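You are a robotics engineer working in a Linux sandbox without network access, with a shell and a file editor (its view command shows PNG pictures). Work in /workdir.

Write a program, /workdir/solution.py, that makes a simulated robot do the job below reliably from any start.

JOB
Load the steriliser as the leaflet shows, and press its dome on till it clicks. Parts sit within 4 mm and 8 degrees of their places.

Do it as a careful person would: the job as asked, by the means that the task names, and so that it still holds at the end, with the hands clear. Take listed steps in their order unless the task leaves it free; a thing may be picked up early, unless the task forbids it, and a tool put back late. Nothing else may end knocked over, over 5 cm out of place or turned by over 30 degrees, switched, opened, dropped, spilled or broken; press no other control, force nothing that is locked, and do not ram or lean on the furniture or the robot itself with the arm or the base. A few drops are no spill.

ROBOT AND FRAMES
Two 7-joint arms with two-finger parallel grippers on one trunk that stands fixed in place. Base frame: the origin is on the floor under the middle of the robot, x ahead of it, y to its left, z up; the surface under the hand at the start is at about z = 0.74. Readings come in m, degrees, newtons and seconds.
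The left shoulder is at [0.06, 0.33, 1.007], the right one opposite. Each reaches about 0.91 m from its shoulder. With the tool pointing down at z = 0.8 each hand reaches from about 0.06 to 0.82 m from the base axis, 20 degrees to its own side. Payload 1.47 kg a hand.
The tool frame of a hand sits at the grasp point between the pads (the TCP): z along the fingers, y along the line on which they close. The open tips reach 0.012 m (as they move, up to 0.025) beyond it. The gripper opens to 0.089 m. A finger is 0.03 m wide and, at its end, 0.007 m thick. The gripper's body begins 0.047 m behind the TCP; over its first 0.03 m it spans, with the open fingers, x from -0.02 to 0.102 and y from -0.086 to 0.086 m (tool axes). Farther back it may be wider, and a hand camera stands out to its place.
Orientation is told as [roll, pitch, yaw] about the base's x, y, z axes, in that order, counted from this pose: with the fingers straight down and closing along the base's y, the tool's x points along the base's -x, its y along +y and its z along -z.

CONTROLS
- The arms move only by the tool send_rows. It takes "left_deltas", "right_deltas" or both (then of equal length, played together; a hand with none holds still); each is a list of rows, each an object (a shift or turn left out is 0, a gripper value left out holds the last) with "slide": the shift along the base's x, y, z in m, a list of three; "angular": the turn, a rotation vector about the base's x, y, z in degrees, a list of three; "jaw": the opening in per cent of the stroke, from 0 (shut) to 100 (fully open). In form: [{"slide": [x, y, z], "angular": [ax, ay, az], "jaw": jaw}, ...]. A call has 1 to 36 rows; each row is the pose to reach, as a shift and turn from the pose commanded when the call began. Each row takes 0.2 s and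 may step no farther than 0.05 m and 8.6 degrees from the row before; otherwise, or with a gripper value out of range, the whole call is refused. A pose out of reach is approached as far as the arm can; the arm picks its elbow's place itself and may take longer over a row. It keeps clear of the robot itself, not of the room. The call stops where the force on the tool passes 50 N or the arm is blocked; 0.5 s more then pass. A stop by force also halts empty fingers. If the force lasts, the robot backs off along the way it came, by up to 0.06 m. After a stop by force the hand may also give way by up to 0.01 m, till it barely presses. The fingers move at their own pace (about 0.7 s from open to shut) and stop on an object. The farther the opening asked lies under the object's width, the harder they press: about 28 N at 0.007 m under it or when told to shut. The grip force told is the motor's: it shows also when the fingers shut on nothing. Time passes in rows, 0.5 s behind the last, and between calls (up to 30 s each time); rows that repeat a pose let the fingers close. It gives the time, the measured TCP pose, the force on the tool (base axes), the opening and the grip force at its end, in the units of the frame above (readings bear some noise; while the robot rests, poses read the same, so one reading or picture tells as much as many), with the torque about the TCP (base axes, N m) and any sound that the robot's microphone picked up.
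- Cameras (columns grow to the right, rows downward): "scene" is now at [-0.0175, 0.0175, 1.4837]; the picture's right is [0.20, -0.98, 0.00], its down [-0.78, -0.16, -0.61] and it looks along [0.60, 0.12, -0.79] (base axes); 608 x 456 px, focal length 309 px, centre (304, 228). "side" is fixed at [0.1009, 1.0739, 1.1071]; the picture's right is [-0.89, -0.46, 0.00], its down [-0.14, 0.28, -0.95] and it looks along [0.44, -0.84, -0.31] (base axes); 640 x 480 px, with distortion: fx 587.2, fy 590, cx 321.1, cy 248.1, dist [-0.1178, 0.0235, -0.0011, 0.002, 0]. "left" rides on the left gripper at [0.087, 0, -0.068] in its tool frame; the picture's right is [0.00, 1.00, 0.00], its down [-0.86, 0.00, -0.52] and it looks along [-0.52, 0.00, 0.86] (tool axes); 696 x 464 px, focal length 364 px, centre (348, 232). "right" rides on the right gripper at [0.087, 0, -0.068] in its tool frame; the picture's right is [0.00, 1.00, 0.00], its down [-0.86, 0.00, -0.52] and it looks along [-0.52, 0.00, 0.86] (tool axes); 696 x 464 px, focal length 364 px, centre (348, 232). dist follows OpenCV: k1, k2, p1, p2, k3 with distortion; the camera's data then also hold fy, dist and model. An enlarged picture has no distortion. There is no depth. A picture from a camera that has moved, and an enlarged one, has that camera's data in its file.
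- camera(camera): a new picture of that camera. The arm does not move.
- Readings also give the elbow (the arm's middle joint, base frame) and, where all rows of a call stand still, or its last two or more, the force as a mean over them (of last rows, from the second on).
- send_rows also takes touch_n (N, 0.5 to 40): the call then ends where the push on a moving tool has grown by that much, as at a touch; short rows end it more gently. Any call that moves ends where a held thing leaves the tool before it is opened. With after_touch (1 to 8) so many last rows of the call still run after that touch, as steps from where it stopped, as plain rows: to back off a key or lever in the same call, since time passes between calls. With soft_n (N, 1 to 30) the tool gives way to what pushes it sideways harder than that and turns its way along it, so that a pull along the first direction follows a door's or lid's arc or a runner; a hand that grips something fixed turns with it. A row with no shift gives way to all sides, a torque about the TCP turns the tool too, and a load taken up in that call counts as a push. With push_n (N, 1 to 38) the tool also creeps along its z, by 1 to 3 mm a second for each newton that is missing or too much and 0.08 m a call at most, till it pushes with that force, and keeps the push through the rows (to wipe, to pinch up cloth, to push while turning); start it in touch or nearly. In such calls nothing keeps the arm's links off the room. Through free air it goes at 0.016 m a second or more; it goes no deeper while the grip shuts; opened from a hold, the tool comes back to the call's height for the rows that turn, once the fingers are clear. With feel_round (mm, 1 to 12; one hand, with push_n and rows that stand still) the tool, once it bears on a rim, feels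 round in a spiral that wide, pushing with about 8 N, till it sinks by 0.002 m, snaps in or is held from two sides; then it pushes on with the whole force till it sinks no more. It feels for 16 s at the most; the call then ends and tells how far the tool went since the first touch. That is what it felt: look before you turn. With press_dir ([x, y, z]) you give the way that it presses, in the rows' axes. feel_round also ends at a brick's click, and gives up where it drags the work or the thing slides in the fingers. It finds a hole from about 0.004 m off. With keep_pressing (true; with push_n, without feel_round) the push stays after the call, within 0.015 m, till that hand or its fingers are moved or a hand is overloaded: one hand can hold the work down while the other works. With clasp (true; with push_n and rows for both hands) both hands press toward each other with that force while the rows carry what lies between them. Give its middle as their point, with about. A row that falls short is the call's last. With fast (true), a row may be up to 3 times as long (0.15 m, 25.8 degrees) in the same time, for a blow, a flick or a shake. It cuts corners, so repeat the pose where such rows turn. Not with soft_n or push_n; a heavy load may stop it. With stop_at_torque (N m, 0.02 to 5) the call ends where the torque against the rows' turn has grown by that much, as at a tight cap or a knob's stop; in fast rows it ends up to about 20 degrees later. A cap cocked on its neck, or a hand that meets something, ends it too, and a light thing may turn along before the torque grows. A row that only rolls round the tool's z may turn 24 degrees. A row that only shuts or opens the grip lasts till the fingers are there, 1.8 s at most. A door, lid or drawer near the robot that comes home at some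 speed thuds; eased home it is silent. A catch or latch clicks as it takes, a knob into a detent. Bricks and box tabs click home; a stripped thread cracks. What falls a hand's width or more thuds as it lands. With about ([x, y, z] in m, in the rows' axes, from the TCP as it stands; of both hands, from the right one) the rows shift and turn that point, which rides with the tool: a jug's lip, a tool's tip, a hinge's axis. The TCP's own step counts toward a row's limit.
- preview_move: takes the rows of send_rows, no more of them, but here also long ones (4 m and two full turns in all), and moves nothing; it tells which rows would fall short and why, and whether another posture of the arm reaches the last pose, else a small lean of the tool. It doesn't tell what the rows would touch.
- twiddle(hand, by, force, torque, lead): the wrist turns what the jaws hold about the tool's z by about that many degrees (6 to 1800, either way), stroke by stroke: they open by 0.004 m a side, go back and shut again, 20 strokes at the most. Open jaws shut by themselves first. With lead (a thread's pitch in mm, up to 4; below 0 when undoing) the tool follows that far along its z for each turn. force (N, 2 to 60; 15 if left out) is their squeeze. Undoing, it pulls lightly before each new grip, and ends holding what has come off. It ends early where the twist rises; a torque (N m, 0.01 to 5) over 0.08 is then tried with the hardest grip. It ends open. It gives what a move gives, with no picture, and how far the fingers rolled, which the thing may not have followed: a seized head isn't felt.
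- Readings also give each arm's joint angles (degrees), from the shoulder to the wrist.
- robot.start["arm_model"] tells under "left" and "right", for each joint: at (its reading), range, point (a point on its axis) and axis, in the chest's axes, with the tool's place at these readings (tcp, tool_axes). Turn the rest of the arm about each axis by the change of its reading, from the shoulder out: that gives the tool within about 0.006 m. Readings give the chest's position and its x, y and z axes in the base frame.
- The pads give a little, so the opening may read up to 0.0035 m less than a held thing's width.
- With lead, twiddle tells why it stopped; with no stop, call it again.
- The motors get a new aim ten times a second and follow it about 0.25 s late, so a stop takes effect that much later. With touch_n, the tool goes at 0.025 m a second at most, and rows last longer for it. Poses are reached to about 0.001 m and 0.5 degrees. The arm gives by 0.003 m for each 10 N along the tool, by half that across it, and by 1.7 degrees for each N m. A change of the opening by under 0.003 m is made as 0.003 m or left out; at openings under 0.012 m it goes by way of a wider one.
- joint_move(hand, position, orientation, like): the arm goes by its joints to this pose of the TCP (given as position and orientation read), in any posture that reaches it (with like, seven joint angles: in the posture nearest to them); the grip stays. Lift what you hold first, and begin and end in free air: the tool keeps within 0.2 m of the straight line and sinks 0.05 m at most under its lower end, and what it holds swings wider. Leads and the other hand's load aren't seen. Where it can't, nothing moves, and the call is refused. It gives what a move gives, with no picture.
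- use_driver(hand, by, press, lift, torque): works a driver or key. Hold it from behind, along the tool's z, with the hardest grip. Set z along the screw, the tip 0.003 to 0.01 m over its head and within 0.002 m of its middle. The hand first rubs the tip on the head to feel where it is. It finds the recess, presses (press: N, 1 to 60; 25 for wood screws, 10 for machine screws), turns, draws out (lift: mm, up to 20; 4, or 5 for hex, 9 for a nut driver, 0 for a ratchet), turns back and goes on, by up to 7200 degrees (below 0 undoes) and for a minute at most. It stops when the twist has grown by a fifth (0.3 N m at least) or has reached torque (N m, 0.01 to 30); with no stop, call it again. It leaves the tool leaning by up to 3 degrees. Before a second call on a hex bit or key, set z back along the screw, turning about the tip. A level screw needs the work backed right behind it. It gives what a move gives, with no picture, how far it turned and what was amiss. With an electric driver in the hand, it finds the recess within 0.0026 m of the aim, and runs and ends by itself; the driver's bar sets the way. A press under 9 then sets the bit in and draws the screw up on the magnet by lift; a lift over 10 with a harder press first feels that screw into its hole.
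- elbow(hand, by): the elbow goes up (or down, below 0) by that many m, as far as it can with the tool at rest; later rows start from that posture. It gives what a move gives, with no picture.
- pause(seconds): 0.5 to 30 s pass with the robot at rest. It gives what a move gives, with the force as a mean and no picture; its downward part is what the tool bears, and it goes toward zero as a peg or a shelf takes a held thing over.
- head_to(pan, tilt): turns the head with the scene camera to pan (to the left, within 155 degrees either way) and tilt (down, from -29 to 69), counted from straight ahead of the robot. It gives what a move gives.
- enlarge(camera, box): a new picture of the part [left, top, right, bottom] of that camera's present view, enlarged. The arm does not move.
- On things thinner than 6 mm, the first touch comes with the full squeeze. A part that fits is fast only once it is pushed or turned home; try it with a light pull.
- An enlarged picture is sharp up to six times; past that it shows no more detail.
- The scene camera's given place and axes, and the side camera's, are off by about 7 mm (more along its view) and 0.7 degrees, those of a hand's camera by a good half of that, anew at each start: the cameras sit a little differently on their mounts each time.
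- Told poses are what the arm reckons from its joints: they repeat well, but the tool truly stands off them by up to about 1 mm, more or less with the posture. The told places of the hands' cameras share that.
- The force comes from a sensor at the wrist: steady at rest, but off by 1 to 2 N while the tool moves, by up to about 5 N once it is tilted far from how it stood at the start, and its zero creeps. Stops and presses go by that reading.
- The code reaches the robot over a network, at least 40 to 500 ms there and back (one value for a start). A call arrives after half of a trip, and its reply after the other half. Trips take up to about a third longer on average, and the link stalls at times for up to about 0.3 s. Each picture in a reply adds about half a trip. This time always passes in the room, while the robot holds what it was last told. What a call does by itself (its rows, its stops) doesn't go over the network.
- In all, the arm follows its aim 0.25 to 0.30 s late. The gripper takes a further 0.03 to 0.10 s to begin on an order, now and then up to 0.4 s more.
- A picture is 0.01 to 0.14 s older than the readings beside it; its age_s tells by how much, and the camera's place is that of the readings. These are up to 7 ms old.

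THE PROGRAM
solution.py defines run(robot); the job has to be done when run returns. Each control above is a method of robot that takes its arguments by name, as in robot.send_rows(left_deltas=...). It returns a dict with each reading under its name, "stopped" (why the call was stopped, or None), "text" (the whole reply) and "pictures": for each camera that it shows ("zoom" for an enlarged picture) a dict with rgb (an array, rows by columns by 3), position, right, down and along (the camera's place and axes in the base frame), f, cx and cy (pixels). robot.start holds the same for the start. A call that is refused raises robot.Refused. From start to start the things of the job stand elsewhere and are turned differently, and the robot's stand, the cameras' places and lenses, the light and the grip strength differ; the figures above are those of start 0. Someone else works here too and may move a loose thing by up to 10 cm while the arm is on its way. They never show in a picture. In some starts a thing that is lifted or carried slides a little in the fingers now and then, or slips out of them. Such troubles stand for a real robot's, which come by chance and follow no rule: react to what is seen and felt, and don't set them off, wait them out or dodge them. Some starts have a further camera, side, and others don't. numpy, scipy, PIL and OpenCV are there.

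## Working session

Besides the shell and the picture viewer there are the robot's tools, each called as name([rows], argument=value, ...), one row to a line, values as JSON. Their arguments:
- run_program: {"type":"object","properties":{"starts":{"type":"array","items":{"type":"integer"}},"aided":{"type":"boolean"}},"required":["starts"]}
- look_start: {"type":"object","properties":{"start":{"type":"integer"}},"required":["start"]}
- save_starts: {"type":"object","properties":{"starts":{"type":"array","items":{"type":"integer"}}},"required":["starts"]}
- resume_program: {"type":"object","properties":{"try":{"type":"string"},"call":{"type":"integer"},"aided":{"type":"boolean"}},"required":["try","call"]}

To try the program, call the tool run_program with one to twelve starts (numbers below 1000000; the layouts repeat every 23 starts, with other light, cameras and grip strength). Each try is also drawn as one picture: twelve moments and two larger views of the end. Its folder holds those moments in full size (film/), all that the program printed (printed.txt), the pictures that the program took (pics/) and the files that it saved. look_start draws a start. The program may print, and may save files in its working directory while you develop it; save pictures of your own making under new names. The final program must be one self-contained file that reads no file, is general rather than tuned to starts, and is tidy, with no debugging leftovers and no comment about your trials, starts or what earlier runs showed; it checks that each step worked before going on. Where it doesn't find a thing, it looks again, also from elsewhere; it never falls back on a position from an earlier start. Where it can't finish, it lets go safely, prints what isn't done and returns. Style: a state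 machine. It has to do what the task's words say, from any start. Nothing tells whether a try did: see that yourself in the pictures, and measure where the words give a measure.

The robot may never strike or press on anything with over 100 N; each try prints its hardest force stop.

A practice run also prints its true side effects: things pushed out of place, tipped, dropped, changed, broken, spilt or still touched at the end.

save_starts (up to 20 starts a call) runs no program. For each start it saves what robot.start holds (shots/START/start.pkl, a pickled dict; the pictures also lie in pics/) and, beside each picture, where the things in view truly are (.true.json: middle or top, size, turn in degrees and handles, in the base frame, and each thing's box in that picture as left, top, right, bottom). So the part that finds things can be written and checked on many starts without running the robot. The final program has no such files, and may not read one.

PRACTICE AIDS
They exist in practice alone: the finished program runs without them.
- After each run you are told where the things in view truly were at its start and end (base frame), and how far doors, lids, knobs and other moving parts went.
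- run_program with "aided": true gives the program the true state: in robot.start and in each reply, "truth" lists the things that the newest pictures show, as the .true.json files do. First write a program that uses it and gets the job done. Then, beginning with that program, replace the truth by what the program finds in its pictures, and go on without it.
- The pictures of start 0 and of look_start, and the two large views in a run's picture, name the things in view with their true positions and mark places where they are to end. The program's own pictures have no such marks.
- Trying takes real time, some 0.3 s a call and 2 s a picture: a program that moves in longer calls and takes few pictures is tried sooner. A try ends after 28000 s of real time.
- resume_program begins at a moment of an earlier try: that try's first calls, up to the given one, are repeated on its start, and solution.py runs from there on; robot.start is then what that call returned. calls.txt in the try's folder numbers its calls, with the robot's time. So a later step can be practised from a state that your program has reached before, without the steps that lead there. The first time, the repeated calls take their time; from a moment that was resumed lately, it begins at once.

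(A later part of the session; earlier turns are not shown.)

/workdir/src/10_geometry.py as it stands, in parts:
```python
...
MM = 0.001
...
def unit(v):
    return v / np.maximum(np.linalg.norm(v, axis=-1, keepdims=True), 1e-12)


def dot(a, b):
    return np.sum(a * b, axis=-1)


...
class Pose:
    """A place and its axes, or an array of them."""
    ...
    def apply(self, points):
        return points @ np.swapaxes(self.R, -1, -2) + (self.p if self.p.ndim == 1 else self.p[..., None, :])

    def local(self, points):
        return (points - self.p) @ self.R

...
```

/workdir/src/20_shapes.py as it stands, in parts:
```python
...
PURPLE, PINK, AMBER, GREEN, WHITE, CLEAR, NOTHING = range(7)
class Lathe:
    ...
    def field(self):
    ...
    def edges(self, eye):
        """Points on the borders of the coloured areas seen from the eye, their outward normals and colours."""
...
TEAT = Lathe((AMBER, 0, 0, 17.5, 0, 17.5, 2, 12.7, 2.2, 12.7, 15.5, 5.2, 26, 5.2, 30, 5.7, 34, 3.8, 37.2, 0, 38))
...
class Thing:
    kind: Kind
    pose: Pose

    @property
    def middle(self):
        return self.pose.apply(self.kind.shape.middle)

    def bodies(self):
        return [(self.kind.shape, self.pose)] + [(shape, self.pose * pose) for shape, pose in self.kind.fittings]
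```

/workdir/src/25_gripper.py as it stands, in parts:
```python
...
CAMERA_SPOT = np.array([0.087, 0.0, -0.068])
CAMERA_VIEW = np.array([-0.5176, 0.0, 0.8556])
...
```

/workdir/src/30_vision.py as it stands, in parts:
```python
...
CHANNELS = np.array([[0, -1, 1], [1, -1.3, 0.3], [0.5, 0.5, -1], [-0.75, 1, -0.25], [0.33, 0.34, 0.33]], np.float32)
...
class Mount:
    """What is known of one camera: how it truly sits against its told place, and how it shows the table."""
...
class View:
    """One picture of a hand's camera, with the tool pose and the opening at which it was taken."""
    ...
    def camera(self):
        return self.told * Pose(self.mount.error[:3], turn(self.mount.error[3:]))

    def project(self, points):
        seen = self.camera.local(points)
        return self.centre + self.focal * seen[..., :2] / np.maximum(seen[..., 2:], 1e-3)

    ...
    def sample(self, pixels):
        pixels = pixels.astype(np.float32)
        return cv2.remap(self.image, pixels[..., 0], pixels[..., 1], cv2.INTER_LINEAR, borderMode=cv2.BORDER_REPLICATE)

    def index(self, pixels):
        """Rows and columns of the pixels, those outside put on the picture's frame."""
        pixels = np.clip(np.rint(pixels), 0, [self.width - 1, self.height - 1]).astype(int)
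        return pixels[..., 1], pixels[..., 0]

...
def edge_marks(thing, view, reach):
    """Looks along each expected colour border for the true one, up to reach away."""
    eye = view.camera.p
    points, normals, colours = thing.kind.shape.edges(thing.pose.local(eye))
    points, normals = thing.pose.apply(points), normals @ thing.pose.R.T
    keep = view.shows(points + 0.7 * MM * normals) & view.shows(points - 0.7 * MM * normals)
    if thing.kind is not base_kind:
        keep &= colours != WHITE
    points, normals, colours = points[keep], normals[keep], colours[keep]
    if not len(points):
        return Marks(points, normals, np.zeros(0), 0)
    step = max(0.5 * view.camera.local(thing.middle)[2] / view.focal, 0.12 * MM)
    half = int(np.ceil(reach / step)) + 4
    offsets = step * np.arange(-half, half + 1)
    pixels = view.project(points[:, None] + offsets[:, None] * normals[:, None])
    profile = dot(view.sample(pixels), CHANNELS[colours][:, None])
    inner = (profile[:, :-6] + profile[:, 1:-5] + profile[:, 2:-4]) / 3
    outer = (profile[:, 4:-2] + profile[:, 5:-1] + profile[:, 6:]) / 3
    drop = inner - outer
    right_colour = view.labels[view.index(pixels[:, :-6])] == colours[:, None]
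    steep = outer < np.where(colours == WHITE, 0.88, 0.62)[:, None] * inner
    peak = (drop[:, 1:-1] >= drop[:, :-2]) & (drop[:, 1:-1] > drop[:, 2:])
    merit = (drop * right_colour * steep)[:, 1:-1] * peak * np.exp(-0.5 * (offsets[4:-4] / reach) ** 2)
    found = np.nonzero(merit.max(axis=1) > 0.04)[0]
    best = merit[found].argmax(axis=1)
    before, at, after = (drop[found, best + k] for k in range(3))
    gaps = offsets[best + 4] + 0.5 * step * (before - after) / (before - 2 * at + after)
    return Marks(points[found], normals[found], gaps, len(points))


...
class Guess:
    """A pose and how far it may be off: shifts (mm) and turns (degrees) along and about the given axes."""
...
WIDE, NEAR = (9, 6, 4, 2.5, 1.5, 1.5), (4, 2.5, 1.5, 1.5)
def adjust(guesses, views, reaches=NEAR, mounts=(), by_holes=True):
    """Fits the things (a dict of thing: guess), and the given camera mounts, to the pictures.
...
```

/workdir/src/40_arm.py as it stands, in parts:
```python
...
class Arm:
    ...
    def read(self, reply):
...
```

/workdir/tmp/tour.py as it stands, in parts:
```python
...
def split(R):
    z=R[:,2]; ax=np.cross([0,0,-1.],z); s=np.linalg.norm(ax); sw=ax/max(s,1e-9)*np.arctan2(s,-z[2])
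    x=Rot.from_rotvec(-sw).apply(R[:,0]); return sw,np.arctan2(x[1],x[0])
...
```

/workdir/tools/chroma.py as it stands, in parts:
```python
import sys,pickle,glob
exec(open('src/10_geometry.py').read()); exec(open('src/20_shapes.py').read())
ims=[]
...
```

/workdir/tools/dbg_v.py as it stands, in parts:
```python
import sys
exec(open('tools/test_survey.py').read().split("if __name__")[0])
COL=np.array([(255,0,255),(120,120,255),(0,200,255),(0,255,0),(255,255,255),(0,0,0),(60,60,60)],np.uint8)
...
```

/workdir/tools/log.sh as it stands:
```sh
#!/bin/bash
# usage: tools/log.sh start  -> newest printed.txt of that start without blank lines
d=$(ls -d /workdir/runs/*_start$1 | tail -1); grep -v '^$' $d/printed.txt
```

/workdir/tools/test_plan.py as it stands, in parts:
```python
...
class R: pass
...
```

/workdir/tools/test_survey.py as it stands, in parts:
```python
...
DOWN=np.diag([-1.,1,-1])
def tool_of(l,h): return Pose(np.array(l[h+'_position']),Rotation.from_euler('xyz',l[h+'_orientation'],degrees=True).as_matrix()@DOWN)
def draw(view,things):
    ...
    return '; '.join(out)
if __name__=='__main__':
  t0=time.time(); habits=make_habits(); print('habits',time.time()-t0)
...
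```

```bash
cd /workdir; tools/log.sh 0 | cut -c1-260 | sed -n '14,130p'
```

```text
    fit#39 rack e[-1.1 0.7 0.9] T1/0 y-0.2 moved[-0.9 0.5 0.3] 0.6deg s0.81
SET_DOWN #39 t97
      #44 l n5 jaw-1 p[0.6309, 0.1757, 0.8286] w0.0236 g26.9 F[-0.5, 0.5, 0.3] stopped in row 5 (left hand): TOUCH
    set [0.0003 0.0001 0.0007]
CHECK #46 t108
    fit#51 rack e[-0.3 0.4 0.0] T0/0 y0.3 moved[1.2 -0.5 -1.1] 0.1deg s0.94
    fit#51 rack e[-0.3 0.3 0.0] T0/0 y0.3 moved[0.0 -0.1 -0.0] 0.0deg s0.94
SEARCH #51 t118
PLAN #51 t118
    left collar at [0.399 0.032 0.749] T0 -> [0.676 0.118 0.762] T0 merit -8.2 grip r21 open 55 att [-44.   0.  20.] cpu4.2
APPROACH #51 t118
    fit#54 collar e[0.4 0.1 -0.2] T0/0 moved[0.9 0.8 0.4] 0.0deg s1.00
GRASP #54 t127
      #62 l n1 jaw38 p[0.4039, 0.0303, 0.7727] w0.0416 g27.5 F[0.4, -0.1, -0.1] 
CARRY #63 t139
    fit#64 collar e[0.1 -0.6 0.8] T0/0 moved[0.0 -0.8 0.7] 0.3deg s0.85
    fit#66 collar e[-0.4 0.1 -0.1] T0/0 moved[0.1 0.3 0.0] 0.1deg s0.69
    fit#66 rack e[-0.3 0.5 -0.0] T0/0 y0.2 moved[-0.0 0.2 -0.1] 0.0deg s0.84
SET_DOWN #66 t142
      #68 l n6 jaw-1 p[0.6792, 0.1149, 0.7945] w0.0416 g27.4 F[0.2, 0.3, 0.7] stopped in row 6 (left hand): TOUCH
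    set [0.0005 0.0002 0.0005]
CHECK #70 t150
    fit#72 collar e[-0.3 -0.0 -0.1] T0/0 moved[0.1 -0.3 -0.5] 0.0deg s0.85
SEARCH #72 t152
PLAN #72 t152
    left collar at [0.35  0.237 0.749] T0 -> [0.645 0.244 0.762] T0 merit -7.4 grip r21 open 55 att [ 1. -0.  0.] cpu2.3
APPROACH #72 t152
    fit#75 collar e[0.3 -0.4 -0.0] T0/0 moved[0.8 0.2 0.7] 0.0deg s0.95
GRASP #75 t159
      #82 l n1 jaw38 p[0.3416, 0.2371, 0.7689] w0.0416 g27.3 F[0.6, -0.2, 0.2] 
CARRY #83 t170
    fit#84 collar e[-0.1 -0.3 0.9] T0/0 moved[-0.2 -0.1 0.3] 0.1deg s0.80
    fit#86 collar e[-0.8 -0.0 1.0] T0/1 moved[-0.2 -0.4 0.5] 0.0deg s0.86
    fit#86 rack e[-0.8 0.5 0.6] T0/0 y0.4 moved[-0.5 -0.0 0.6] 0.1deg s0.74
SET_DOWN #86 t174
      #88 l n6 jaw-1 p[0.6394, 0.2376, 0.7908] w0.0416 g27.1 F[0.6, 0.3, 0.1] stopped in row 6 (left hand): TOUCH
    set [ 0.0003 -0.0004  0.0005]
CHECK #90 t183
    fit#92 collar e[-0.5 -0.2 0.2] T0/0 moved[-0.6 -0.5 -0.4] 0.0deg s0.72
SEARCH #92 t184
PLAN #92 t184
    left collar at [ 0.442 -0.246  0.75 ] T0 -> [0.578 0.133 0.763] T0 merit -8.0 grip r21 open 55 att [-50.   0.  10.] cpu1.4
APPROACH #92 t184
    fit#95 collar e[0.3 -0.3 0.1] T0/0 moved[1.2 0.8 0.1] 0.0deg s0.99
GRASP #95 t192
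      #101 l n1 jaw38 p[0.4463, -0.2489, 0.7719] w0.0424 g28.2 F[0.5, 0.1, 0.4] 
CARRY #102 t202
    fit#103 collar e[0.9 -0.7 0.8] T0/0 moved[-0.7 -0.7 -0.3] 0.2deg s0.83
    fit#105 collar e[-0.3 -0.4 0.9] T0/0 moved[-0.3 0.2 0.4] 0.1deg s0.71
    fit#105 rack e[-0.4 0.4 0.3] T0/0 y0.3 moved[0.4 -0.1 -0.3] 0.2deg s0.86
SET_DOWN #105 t207
    set [0.001  0.0003 0.0004]
CHECK #110 t216
    fit#112 collar e[-0.3 -0.4 0.0] T0/0 moved[-0.4 0.3 -0.4] 0.0deg s0.77
SEARCH #112 t217
PLAN #112 t217
    left teat at [ 0.459 -0.076  0.76 ] T0 -> [0.676 0.118 0.782] T0 merit -8.4 grip r12.7 open 38 att [-62.   0.   0.] cpu2.2
APPROACH #112 t217
    fit#115 teat e[0.2 -0.1 0.7] T0/0 moved[0.4 1.3 0.2] 0.1deg s1.00
GRASP #115 t223
      #121 l n1 jaw23 p[0.4554, -0.0668, 0.7706] w0.0217 g4.3 F[0.5, -0.1, 0.3] 
grasp interrupted: the fingers did not close on the part
RECOVER #121 t232
SEARCH #123 t234
    fit#130 teat e[-0.3 -1.8 1.0] T0/0 moved[0.8 0.1 2.5] 1.1deg s1.00
    fit#130 teat e[-0.4 -1.8 0.7] T0/0 moved[-0.0 0.0 -0.3] 0.0deg s1.00
SEARCH #130 t255
PLAN #130 t255
    left teat at [ 0.459 -0.077  0.76 ] T0 -> [0.676 0.118 0.782] T0 merit -8.4 grip r12.7 open 38 att [-51.   0.   0.] cpu1.7
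APPROACH #130 t255
    fit#134 teat e[0.3 -0.4 0.8] T0/0 moved[0.7 1.4 0.0] 0.1deg s1.00
GRASP #134 t267
      #141 l n1 jaw23 p[0.4532, -0.0691, 0.7707] w0.0217 g6.1 F[0.1, 0.1, 0.3] 
grasp interrupted: the fingers did not close on the part
RECOVER #141 t276
SEARCH #143 t278
    fit#150 teat e[-0.3 -1.5 1.5] T0/0 moved[0.5 -0.4 1.6] 1.9deg s1.00
    fit#150 teat e[-0.2 -1.5 1.0] T0/0 moved[0.0 -0.1 -0.5] 0.0deg s0.99
SEARCH #150 t299
PLAN #150 t299
    left teat at [ 0.458 -0.078  0.76 ] T0 -> [0.676 0.118 0.782] T0 merit -8.4 grip r12.7 open 38 att [-49.   0.   0.] cpu1.8
APPROACH #150 t299
    fit#154 teat e[0.5 -0.1 1.0] T0/0 moved[0.7 1.4 -0.1] 0.1deg s1.00
GRASP #154 t311
      #162 l n1 jaw23 p[0.4523, -0.0698, 0.7712] w0.022 g4.5 F[0.4, -0.1, 1.0] 
CARRY #163 t322
    fit#164 teat e[-0.6 0.8 -1.4] T2/0 moved[-1.2 0.9 -2.7] 2.0deg s0.60
    fit#166 teat e[-1.8 1.4 -1.4] T1/2 moved[-0.4 0.5 0.3] 0.9deg s0.49
    fit#166 rack e[-0.4 0.4 0.3] T0/0 y0.2 moved[-0.1 0.0 0.0] 0.0deg s0.50
SET_DOWN #166 t326
    set [ 0.0005  0.0005 -0.0008]
CHECK #171 t334
    fit#173 teat e[-0.5 -0.3 -0.2] T0/0 moved[0.1 -0.8 0.8] 0.1deg s1.00
SEARCH #173 t335
PLAN #173 t335
    left teat at [ 0.366 -0.239  0.76 ] T0 -> [0.645 0.244 0.782] T0 merit -8.3 grip r12.7 open 38 att [-63.   0.   0.] cpu0.9
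APPROACH #173 t335
    fit#176 teat e[0.5 0.3 0.9] T0/0 moved[0.7 1.0 -0.0] 0.1deg s0.97
GRASP #176 t341
      #182 l n1 jaw23 p[0.364, -0.2322, 0.7709] w0.0213 g4.4 F[0.6, -0.1, 0.4] 
grasp interrupted: the fingers did not close on the part
RECOVER #182 t350
SEARCH #184 t352
    fit#191 teat e[-0.5 -0.6 1.3] T0/0 moved[-0.2 0.8 1.1] 3.6deg s1.00
    fit#191 teat e[-0.6 -0.6 0.9] T0/0 moved[-0.1 0.0 -0.5] 0.0deg s1.00
SEARCH #191 t373
PLAN #191 t373
    left teat at [ 0.365 -0.239  0.76 ] T0 -> [0.645 0.244 0.782] T0 merit -8.4 grip r12.7 open 38 att [-64.   0.   0.] cpu1.2
APPROACH #191 t373
    fit#195 teat e[0.2 0.4 0.9] T0/0 moved[0.8 1.0 0.0] 0.1deg s1.00
GRASP #195 t385
      #203 l n1 jaw23 p[0.3629, -0.2297, 0.7718] w0.0217 g4.6 F[0.2, 0.6, 2.6] 
grasp interrupted: the fingers did not close on the part
RECOVER #203 t395
SEARCH #205 t397
    fit#212 teat e[-0.4 -0.7 1.5] T0/0 moved[0.2 0.5 2.3] 2.8deg s0.99
    fit#212 teat e[-0.4 -0.6 1.0] T0/0 moved[-0.1 0.0 -0.5] 0.0deg s0.99
```

```bash
cd /workdir && ls runs/010_start0/pics | grep png | tr '\n' ' '; cat tools/mont.py; tools/log.sh 0 | cut -c1-200 | tail -32; tools/log.sh 1 | cut -c1-200 | tail -32
```

```text
000_left.png 000_right.png 000_scene.png 000_side.png 001_left.png 002_right.png 004_right.png 007_right.png 010_right.png 014_left.png 016_left.png 019_left.png 022_left.png 025_left.png 029_right.png 032_right.png 037_left.png 048_left.png 051_left.png 063_left.png 066_left.png 070_left.png 081_left.png 084_left.png 091_left.png 095_left.png 105_left.png 107_left.png 114_left.png 118_left.png 127_left.png 129_left.png 137_left.png 140_left.png 153_right.png 155_right.png 158_right.png 162_left.png 176_right.png 178_right.png 181_right.png 185_left.png 196_left.png 198_left.png 205_left.png 209_left.png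 221_right.png 223_right.png 225_right.png 230_left.png 244_right.png 246_right.png 248_right.png 253_left.png 265_right.png 267_right.png 269_right.png 273_left.png 285_right.png 287_right.png 290_right.png 294_left.png 303_left.png 305_left.png 307_left.png import sys,cv2,numpy as np
out=sys.argv[1]; cols=int(sys.argv[2]); sc=float(sys.argv[3]); fs=sys.argv[4:]
ims=[]
for f in fs:
    im=cv2.imread(f)
    if im is None: continue
    im=cv2.resize(im,None,fx=sc,fy=sc,interpolation=cv2.INTER_AREA if sc<1 else cv2.INTER_CUBIC)
    cv2.putText(im,'/'.join(f.split('/')[-3:]).replace('pics/','')[-30:],(3,14),0,0.45,(0,255,255),1)
    ims.append(im)
h=max(i.shape[0] for i in ims); w=max(i.shape[1] for i in ims)
rows=(len(ims)+cols-1)//cols
M=np.zeros((rows*h,cols*w,3),np.uint8)
for k,i in enumerate(ims):
    M[k//cols*h:k//cols*h+i.shape[0],k%cols*w:k%cols*w+i.shape[1]]=i
cv2.imwrite(out,M)
PLAN #231 t461
    left teat at [ 0.365 -0.238  0.76 ] T0 -> [0.645 0.244 0.782] T0 merit -8.3 grip r12.7 open 38 att [-63.   0.   0.] cpu1.1
APPROACH #231 t461
    fit#235 teat e[0.3 0.5 0.8] T0/0 moved[0.4 0.9 -0.0] 0.1deg s1.00
GRASP #235 t473
      #241 l n1 jaw23 p[0.3656, -0.2374, 0.7703] w0.0213 g4.0 F[0.7, 0.2, 0.6] 
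grasp interrupted: the fingers did not close on the part
RECOVER #241 t481
SEARCH #243 t484
    fit#250 teat e[-0.3 -1.0 1.3] T0/0 moved[1.3 -0.6 0.4] 4.1deg s1.00
    fit#250 teat e[-0.3 -1.0 0.9] T0/0 moved[-0.0 -0.0 -0.4] 0.0deg s0.99
SEARCH #250 t505
PLAN #250 t505
    left teat at [ 0.365 -0.239  0.76 ] T0 -> [0.645 0.244 0.782] T0 merit -8.4 grip r12.7 open 38 att [-54.   0.   0.] cpu1.1
APPROACH #250 t505
    fit#254 teat e[0.3 0.3 1.0] T0/0 moved[0.6 1.3 0.2] 0.1deg s0.90
GRASP #254 t516
      #261 l n1 jaw23 p[0.3619, -0.2328, 0.7701] w0.022 g4.7 F[0.4, 0.3, 0.3] 
CARRY #262 t527
    fit#263 teat e[0.2 1.9 -2.9] T1/0 moved[-1.0 1.1 -4.0] 1.4deg s0.31
carry interrupted: the part is not where it was in the fingers
RECOVER #263 t527
CARRY #264 t528
    fit#265 teat e[-0.2 -0.2 -0.5] T1/0 moved[0.0 -0.2 -0.9] 1.3deg s0.24
carry interrupted: the part is not where it was in the fingers
RECOVER #265 t528
CARRY #266 t530
    fit#267 teat e[0.1 0.3 -0.4] T1/0 moved[0.1 -0.2 -0.8] 1.2deg s0.27
carry interrupted: the part is not where it was in the fingers
RECOVER #267 t530
FINISH #268 t531
END 269 536.5 cpu 49
    fit#116 collar e[-1.2 -0.1 0.2] T0/0 moved[0.2 -0.5 0.5] 0.0deg s0.97
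GRASP #116 t271
      #122 r n1 jaw38 p[0.4632, -0.2778, 0.7703] w0.0416 g27.8 F[-0.3, -0.2, -0.1] 
CARRY #123 t283
    fit#124 collar e[-1.4 0.4 0.3] T0/0 moved[0.4 0.2 -0.1] 0.1deg s0.79
    fit#126 collar e[-0.6 -0.1 1.0] T1/0 moved[-0.7 1.2 0.0] 0.4deg s0.74
    fit#126 rack e[-1.4 -0.6 0.2] T0/0 y-0.3 moved[-0.7 -0.7 0.1] 0.1deg s0.87
SET_DOWN #126 t288
    set [-0.0003  0.0009  0.0002]
CHECK #133 t300
    fit#135 collar e[-1.4 -0.3 -0.1] T0/0 moved[0.3 -0.3 -0.4] 0.0deg s0.75
SEARCH #135 t301
PLAN #135 t301
    left teat at [ 0.493 -0.156  0.76 ] T0 -> [0.703 0.069 0.782] T0 merit -9.2 grip r12.7 open 38 att [-54.   0.  10.] cpu1.9
APPROACH #135 t301
    fit#139 teat e[-0.4 0.6 0.6] T0/0 moved[0.6 -0.2 -0.2] 0.0deg s1.00
GRASP #139 t317
      #145 l n1 jaw23 p[0.4967, -0.1603, 0.7731] w0.0221 g5.6 F[0.1, -0.2, 0.5] 
CARRY #146 t329
    fit#147 teat e[-1.4 1.2 -1.4] T1/0 moved[-0.4 0.4 -1.4] 0.7deg s0.42
carry interrupted: the part is not where it was in the fingers
RECOVER #147 t329
CARRY #148 t331
    fit#149 teat e[-1.6 1.9 -2.5] T3/0 moved[-1.1 1.1 -3.1] 2.7deg s0.45
carry interrupted: the part is not where it was in the fingers
RECOVER #149 t331
CARRY #150 t333
    fit#151 teat e[-1.8 1.7 -2.0] T1/0 moved[-1.0 0.8 -1.8] 1.4deg s0.45
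carry interrupted: the part is not where it was in the fingers
RECOVER #151 t333
FINISH #152 t335
END 153 340.1 cpu 39
```

```bash
cd /workdir && P=runs/010_start0/pics; python3 tools/mont.py tmp/m.png 3 0.7 $P/048_left.png $P/081_left.png $P/084_left.png $P/196_left.png $P/198_left.png $P/303_left.png
```

```text
(no output)
```

View /workdir/tmp/m.png

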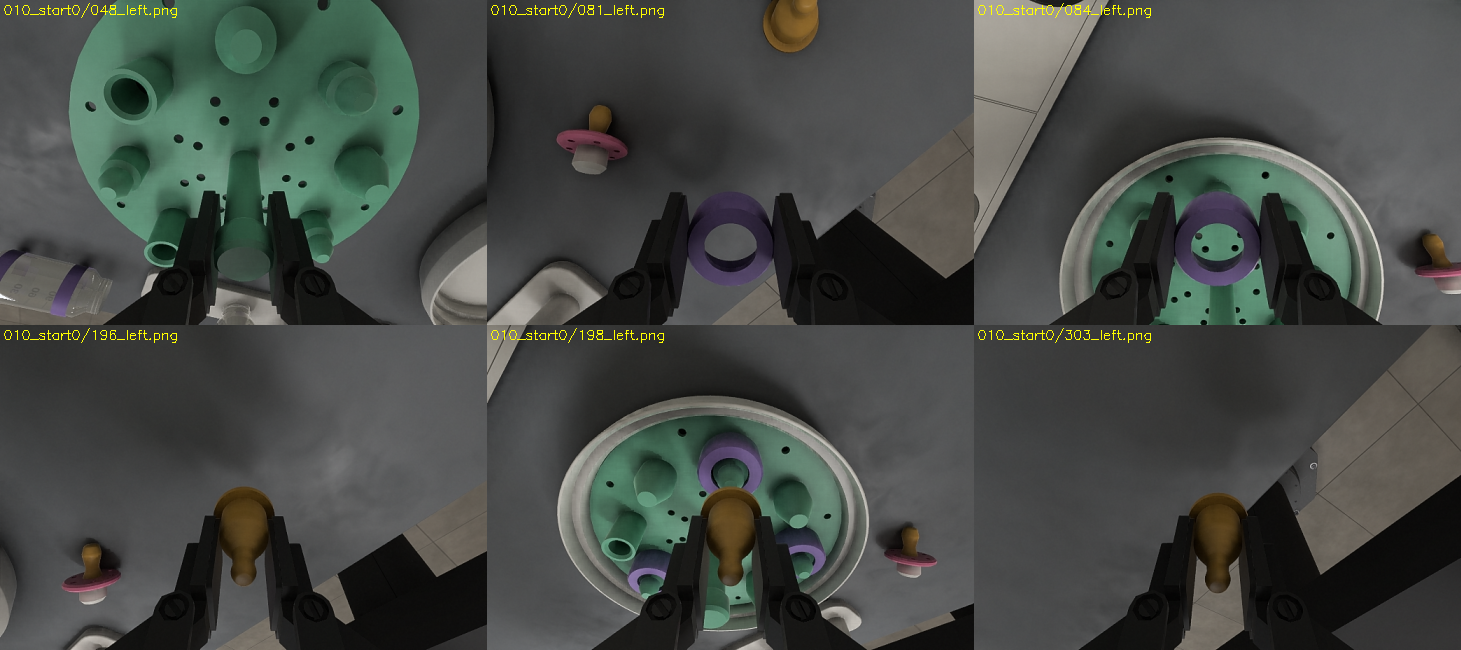

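```bash
cd /workdir && cat runs/010_start0/pics/196_left.json; echo; ls runs/010_start0/pics/196*; cat > tools/dbg_t.py <<'EOF'
import sys,json
exec(open('tools/test_survey.py').read().split("if __name__")[0])
from scipy.optimize import least_squares
def load(f,err,width,grey):
    j=json.load(open(f.replace('.png','.json'))); j['rgb']=cv2.imread(f)[...,::-1]
    m=Mount(); m.error=np.r_[np.array(err[:3])*MM,np.radians(err[3:])]; m.grey=np.array(grey,np.float32)
    cam=np.column_stack([j['right'],j['down'],j['along']]); a=CAMERA_VIEW
    rel=np.column_stack([[0,1,0],[-a[2],0,a[0]],a]); R=cam@rel.T
    return View(j,m,Pose(np.array(j['position'])-R@CAMERA_SPOT,R),width)
if __name__=='__main__':
  out=[]
  for n,w,c in((196,.022,(0,0,0)),(303,.022,0)):
    v=load(f'runs/010_start0/pics/{n}_left.png',[-1,1,-1.6,0,.1,-.3],w,[80,82,84])
    im=np.clip(v.image*170,0,255).astype(np.uint8)[...,::-1].copy(); lab=im.copy(); lab[v.labels==AMBER]=(0,255,255)
    print(v.tool.p)
    k=4; box=(270,210,430,400)
    big=[cv2.resize(x[box[1]:box[3],box[0]:box[2]],None,fx=k,fy=k,interpolation=cv2.INTER_CUBIC) for x in(im,lab)]
    held=Pose(np.array([0,0,0.0307]),np.diag([1.,-1,-1])); P=v.tool*held
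    for S,col in(((1,1,1),(0,0,255)),((1.075,.866,1.075),(0,255,0))):
        S=np.array(S); pts=TEAT.edges(P.local(v.camera.p)/S)[0]*S
        for u in v.project(P.apply(pts)): cv2.circle(big[0],tuple(np.rint((u+.5-box[:2])*k-.5).astype(int)),1,col,-1)
    out+=big
  cv2.imwrite('tmp/m.png',np.hstack(out[:3]))
EOF
python3 tools/dbg_t.py; grep -n "^20[0-4] \|^19[0-9] " runs/010_start0/calls.txt | head -3
```

```text
{"position": [0.5093, -0.1352, 0.8892], "right": [-0.7502, -0.6613, -0.0039], "down": [-0.5681, 0.6415, 0.5155], "along": [-0.3384, 0.3889, -0.8569], "f": 364.1, "cx": 348.0, "cy": 232.0, "age_s": 0.043}
runs/010_start0/pics/196_left.json
runs/010_start0/pics/196_left.png
[ 0.45208059 -0.06988814  0.82098606]
[ 0.36158379 -0.23290561  0.82082964]
190:190 373.2 s send_rows
191:191 373.3 s camera
192:192 377.8 s send_rows
```

View /workdir/tmp/m.png

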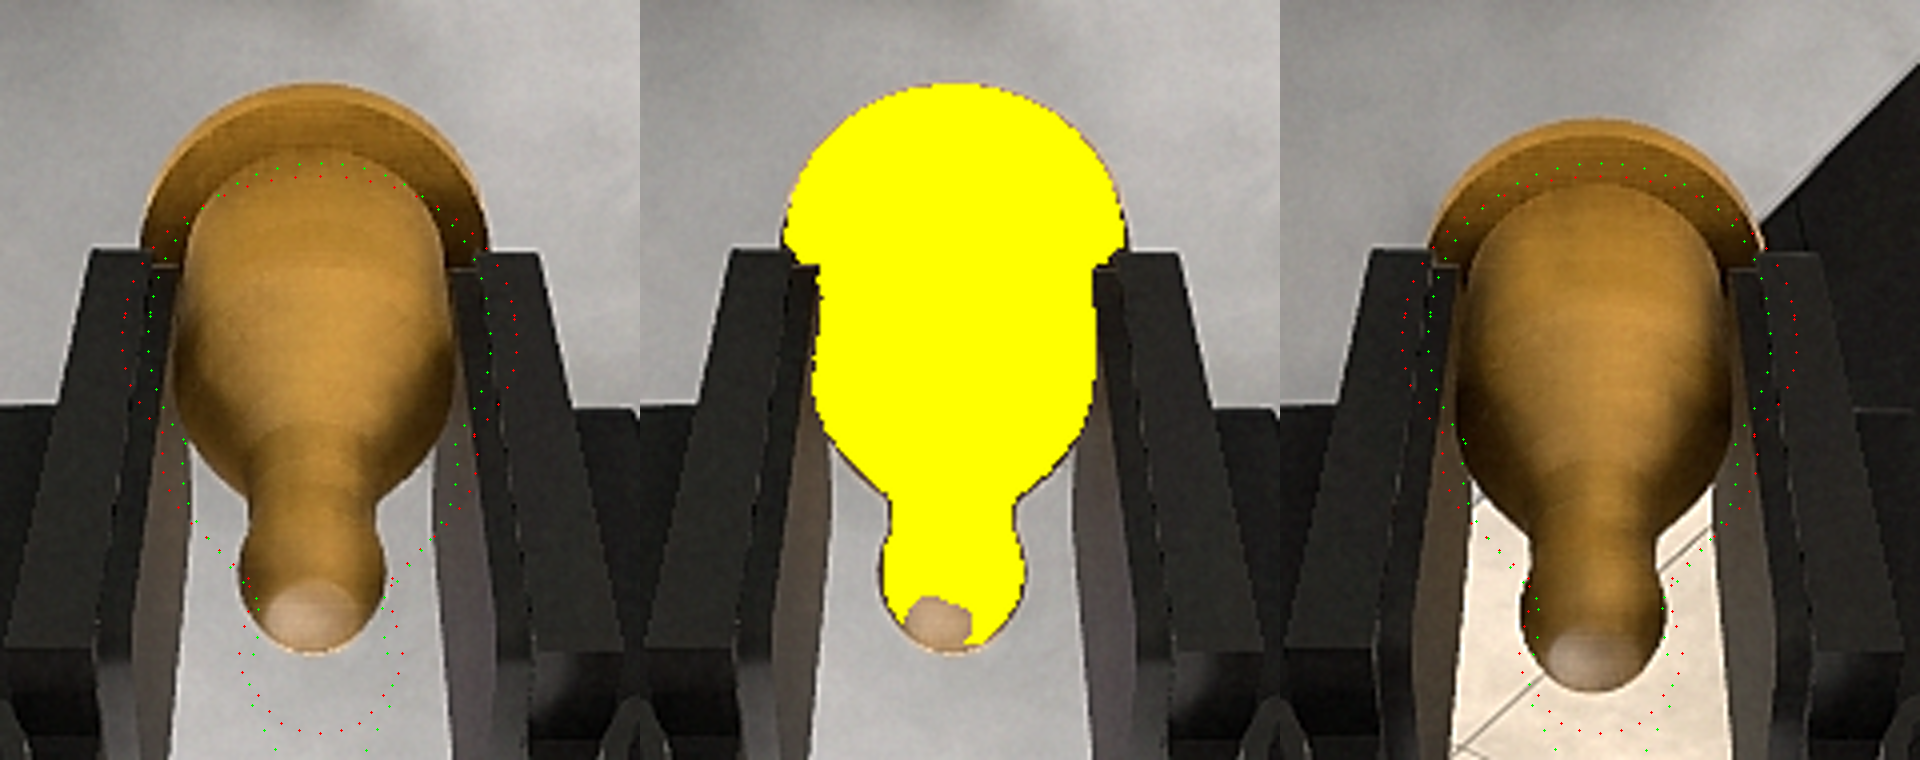

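```bash
cd /workdir && python3 - <<'EOF'
p='src/20_shapes.py'; s=open(p).read()
s=s.replace('''    kind: Kind
    pose: Pose

''','''    kind: Kind
    pose: Pose
    squash: np.ndarray = field(default_factory=lambda: np.eye(3))

''')
open(p,'w').write(s)
p='src/30_vision.py'; s=open(p).read()
s=s.replace('''    eye = view.camera.p
    points, normals, colours = thing.kind.shape.edges(thing.pose.local(eye))
    points, normals = thing.pose.apply(points), normals @ thing.pose.R.T
''','''    unsquash = np.linalg.inv(thing.squash)
    points, normals, colours = thing.kind.shape.edges(thing.pose.local(view.camera.p) @ unsquash)
    points, normals = thing.pose.apply(points @ thing.squash), unit(normals @ unsquash) @ thing.pose.R.T
''')
open(p,'w').write(s)
EOF
cat > tools/dbg_t2.py <<'EOF'
exec(open('tools/dbg_t.py').read().split("\nif __name__")[0])
for n,x0 in((196,.009),(198,.009),(303,.006)):
    v=load(f'runs/010_start0/pics/{n}_left.png',[-1,1,-1.6,0,.1,-.3],.022,[80,82,84])
    for S in((1,.866,1),(1.04,.866,1),(1.075,.866,1),(1.15,.866,1),(1.04,.866,1.04),(1.075,.866,1.075),(1,.84,1)):
        t=Thing(teat_kind,v.tool*Pose(np.array([x0,0,0.0307]),np.diag([1.,-1,-1])),np.diag(S))
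        sh=adjust({t:Guess(t.pose,(3,.5,3),(.5,4,.5),v.tool.R)},[v],WIDE)[t]; m=edge_marks(t,v,.0015)
        print(n,S,round(sh,2),(v.tool.local(t.pose.p)*1000).round(1),round(t.pose.tilt,1),len(m.gaps),(np.median(abs(m.gaps))*1000).round(3))
EOF
python3 tools/dbg_t2.py
```

```text
196 (1, 0.866, 1) 0.88 [ 9.5 -0.5 29.7] 0.1 49 0.097
196 (1.04, 0.866, 1) 0.86 [ 8.4 -0.5 30.8] 0.8 48 0.057
196 (1.075, 0.866, 1) 0.84 [ 7.6 -0.5 31.7] 1.6 48 0.069
196 (1.15, 0.866, 1) 0.86 [ 5.6 -0.5 33.7] 2.6 47 0.196
196 (1.04, 0.866, 1.04) 0.86 [ 7.5 -0.5 32.1] 0.8 50 0.091
196 (1.075, 0.866, 1.075) 0.87 [ 5.7 -0.5 34.1] 2.0 46 0.139
196 (1, 0.84, 1) 0.87 [10.2 -0.5 28.7] 0.1 52 0.079
198 (1, 0.866, 1) 0.68 [ 9.4 -0.5 30.2] 1.5 39 0.085
198 (1.04, 0.866, 1) 0.75 [ 8.3 -0.6 31.1] 1.3 46 0.073
198 (1.075, 0.866, 1) 0.75 [ 7.4 -0.5 32. ] 0.5 43 0.08
198 (1.15, 0.866, 1) 0.68 [ 5.3 -0.6 34. ] 0.4 38 0.196
198 (1.04, 0.866, 1.04) 0.7 [ 7.3 -0.6 32.5] 2.5 41 0.112
198 (1.075, 0.866, 1.075) 0.75 [ 5.5 -0.6 34.4] 3.9 41 0.134
198 (1, 0.84, 1) 0.66 [10.  -0.6 29.2] 1.8 41 0.087
303 (1, 0.866, 1) 0.37 [ 5.7 -0.4 30.6] 0.3 21 0.044
303 (1.04, 0.866, 1) 0.37 [ 5.5 -0.5 30.1] 1.1 19 0.03
303 (1.075, 0.866, 1) 0.37 [ 5.  -0.4 30.2] 2.1 19 0.051
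303 (1.15, 0.866, 1) 0.36 [ 5.2 -0.5 28.2] 2.8 18 0.074
303 (1.04, 0.866, 1.04) 0.38 [ 5.3 -0.5 30.6] 1.5 20 0.041
303 (1.075, 0.866, 1.075) 0.33 [ 5.4 -0.4 29.5] 1.4 16 0.047
303 (1, 0.84, 1) 0.38 [ 7.2 -0.5 28.7] 1.8 21 0.037
```

```bash
cd /workdir && python3 - <<'EOF'
p='src/30_vision.py'; s=open(p).read()
a=s.index('    profile = dot(view.sample(pixels)'); b=s.index('    found = np.nonzero(merit.max')
s=s[:a]+'''    profile = view.sample(pixels)
    profile = (profile[:, :-2] + profile[:, 1:-1] + profile[:, 2:]) / 3
    sides = np.stack([profile[:, :-4], profile[:, 4:]])
    tint, light = dot(sides, CHANNELS[colours][:, None]), sides.mean(axis=-1)
    fading = np.where(colours == WHITE, 0.88, 0.62)[:, None]
    fades = (tint[1] < fading * tint[0]) | (tint[1] / (light[1] + 0.1) < fading * tint[0] / (light[0] + 0.1))
    right_colour = view.labels[view.index(pixels[:, :-6])] == colours[:, None]
    drop = np.hypot(tint[0] - tint[1], 0.5 * (np.sqrt(light[0]) - np.sqrt(light[1])))
    peak = (drop[:, 1:-1] >= drop[:, :-2]) & (drop[:, 1:-1] > drop[:, 2:])
    merit = (np.minimum(drop, 0.4) * right_colour * fades)[:, 1:-1] * peak * np.exp(-0.5 * (offsets[4:-4] / reach) ** 2)
'''+s[b:]
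open(p,'w').write(s)
EOF
python3 tools/dbg_t2.py | grep "1.04, 0.866, 1)"; python3 tools/test_survey.py 4 9 15 | cut -c1-900
```

```text
196 (1.04, 0.866, 1) 0.88 [ 8.4 -0.5 30.6] 0.5 49 0.045
198 (1.04, 0.866, 1) 0.8 [ 8.4 -0.6 30.6] 1.9 47 0.066
303 (1.04, 0.866, 1) 0.86 [ 5.7 -0.5 29.5] 0.5 44 0.034
habits 0.8041210174560547
4 [array([ 0.2, -0.6, -5.3,  0. ,  0.2, -0.4]), array([ 1.1, -2.2,  8.9,  0.7,  0.1, -0.1])] [4.2 9.4 3.6 0. ]
   16 base [0.6 1.8 -0.7] s0.84; rack [-0.1 2.7 -0.2] y0.5 s0.86; collar [0.5 1.2 -0.4] s0.89; collar [-0.5 0.8 -0.2] s0.88; bottle [-0.2 1.6 -0.1] T91/90 s0.79; collar [0.3 0.5 -0.4] s0.90; teat [0.3 0.4 0.5] s1.00; teat [0.5 0.3 0.6] s1.00; teat [0.2 -0.0 0.3] s1.00; soother [-1.1 1.7 2.1] s0.91; soother [-0.5 2.1 1.1] T40/40 s0.88; dome [0.1 1.0 6.4] s0.43; bottle [-0.6 1.3 0.0] s0.55; bottle [-0.6 1.9 0.2] s0.31; board [-0.9 2.2 0.0] y-0.0; leaflet [1.077 0.307 0.742] y9
9 [array([-1.2,  5.1,  2.1,  0. , -0.1, -0.2]), array([-2. , -4.2,  1.5, -0.2,  0. ,  0.1])] [ 5.5 10.5  2.7  0. ]
   16 base [0.3 0.6 -0.9] s0.95; rack [0.3 0.2 -0.6] y-0.4 s0.95; dome [-0.4 0.8 0.0] s0.65; bottle [0.4 0.0 -1.9] T88/90 s0.64; collar [0.0 1.2 -0.1] s0.93; collar [0.7 1.0 -0.1] s0.94; teat [-0.6 1.7 0.4] s1.00; teat [0.1 1.1 0.6] s0.95; collar [-0.4 1.3 -0.5] s0.92; teat [-0.8 1.8 0.6] s1.00; soother [-0.0 0.5 -0.2] s0.83; bottle [0.5 -0.3 -0.2] s0.57; soother [0.9 1.4 0.1] s0.88; bottle [0.3 0.1 -0.1] s0.45; leaflet [-1.2 -1.2 0.0] y-0.3; board [-0.1 32.7 0.0] y-0.1
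15 [array([ 2.2,  2.1, -1.7, -0.2,  0.4, -0.5]), array([ 0.7, -0.4,  3.7, -0.4, -0.3,  0. ])] [4.8 9.2 2.7 0. ]
   16 base [-2.4 0.3 -0.8] s0.97; rack [-1.7 -0.6 -0.4] y0.2 s0.89; dome [-1.7 0.4 -0.1] s0.68; teat [-1.6 -0.5 0.6] s0.99; collar [-1.3 0.2 -0.2] s0.95; collar [-2.1 -0.2 -0.3] s0.94; collar [-1.8 -0.4 -0.3] s0.95; soother [-1.6 0.1 0.2] s0.90; teat [-1.8 0.4 0.8] s0.99; teat [-1.9 -0.2 0.6] s1.00; soother [-1.9 0.0 0.6] T58/59 s0.78; bottle [-1.8 -0.1 -1.3] T92/90 s0.42; bottle [-1.1 -0.7 -0.1] s0.76; bottle [-1.9 -0.2 0.0] s0.60; board [-3.1 0.7 0.0] y-0.1; leaflet [-3.8 7.0 0.0] y0.1
```

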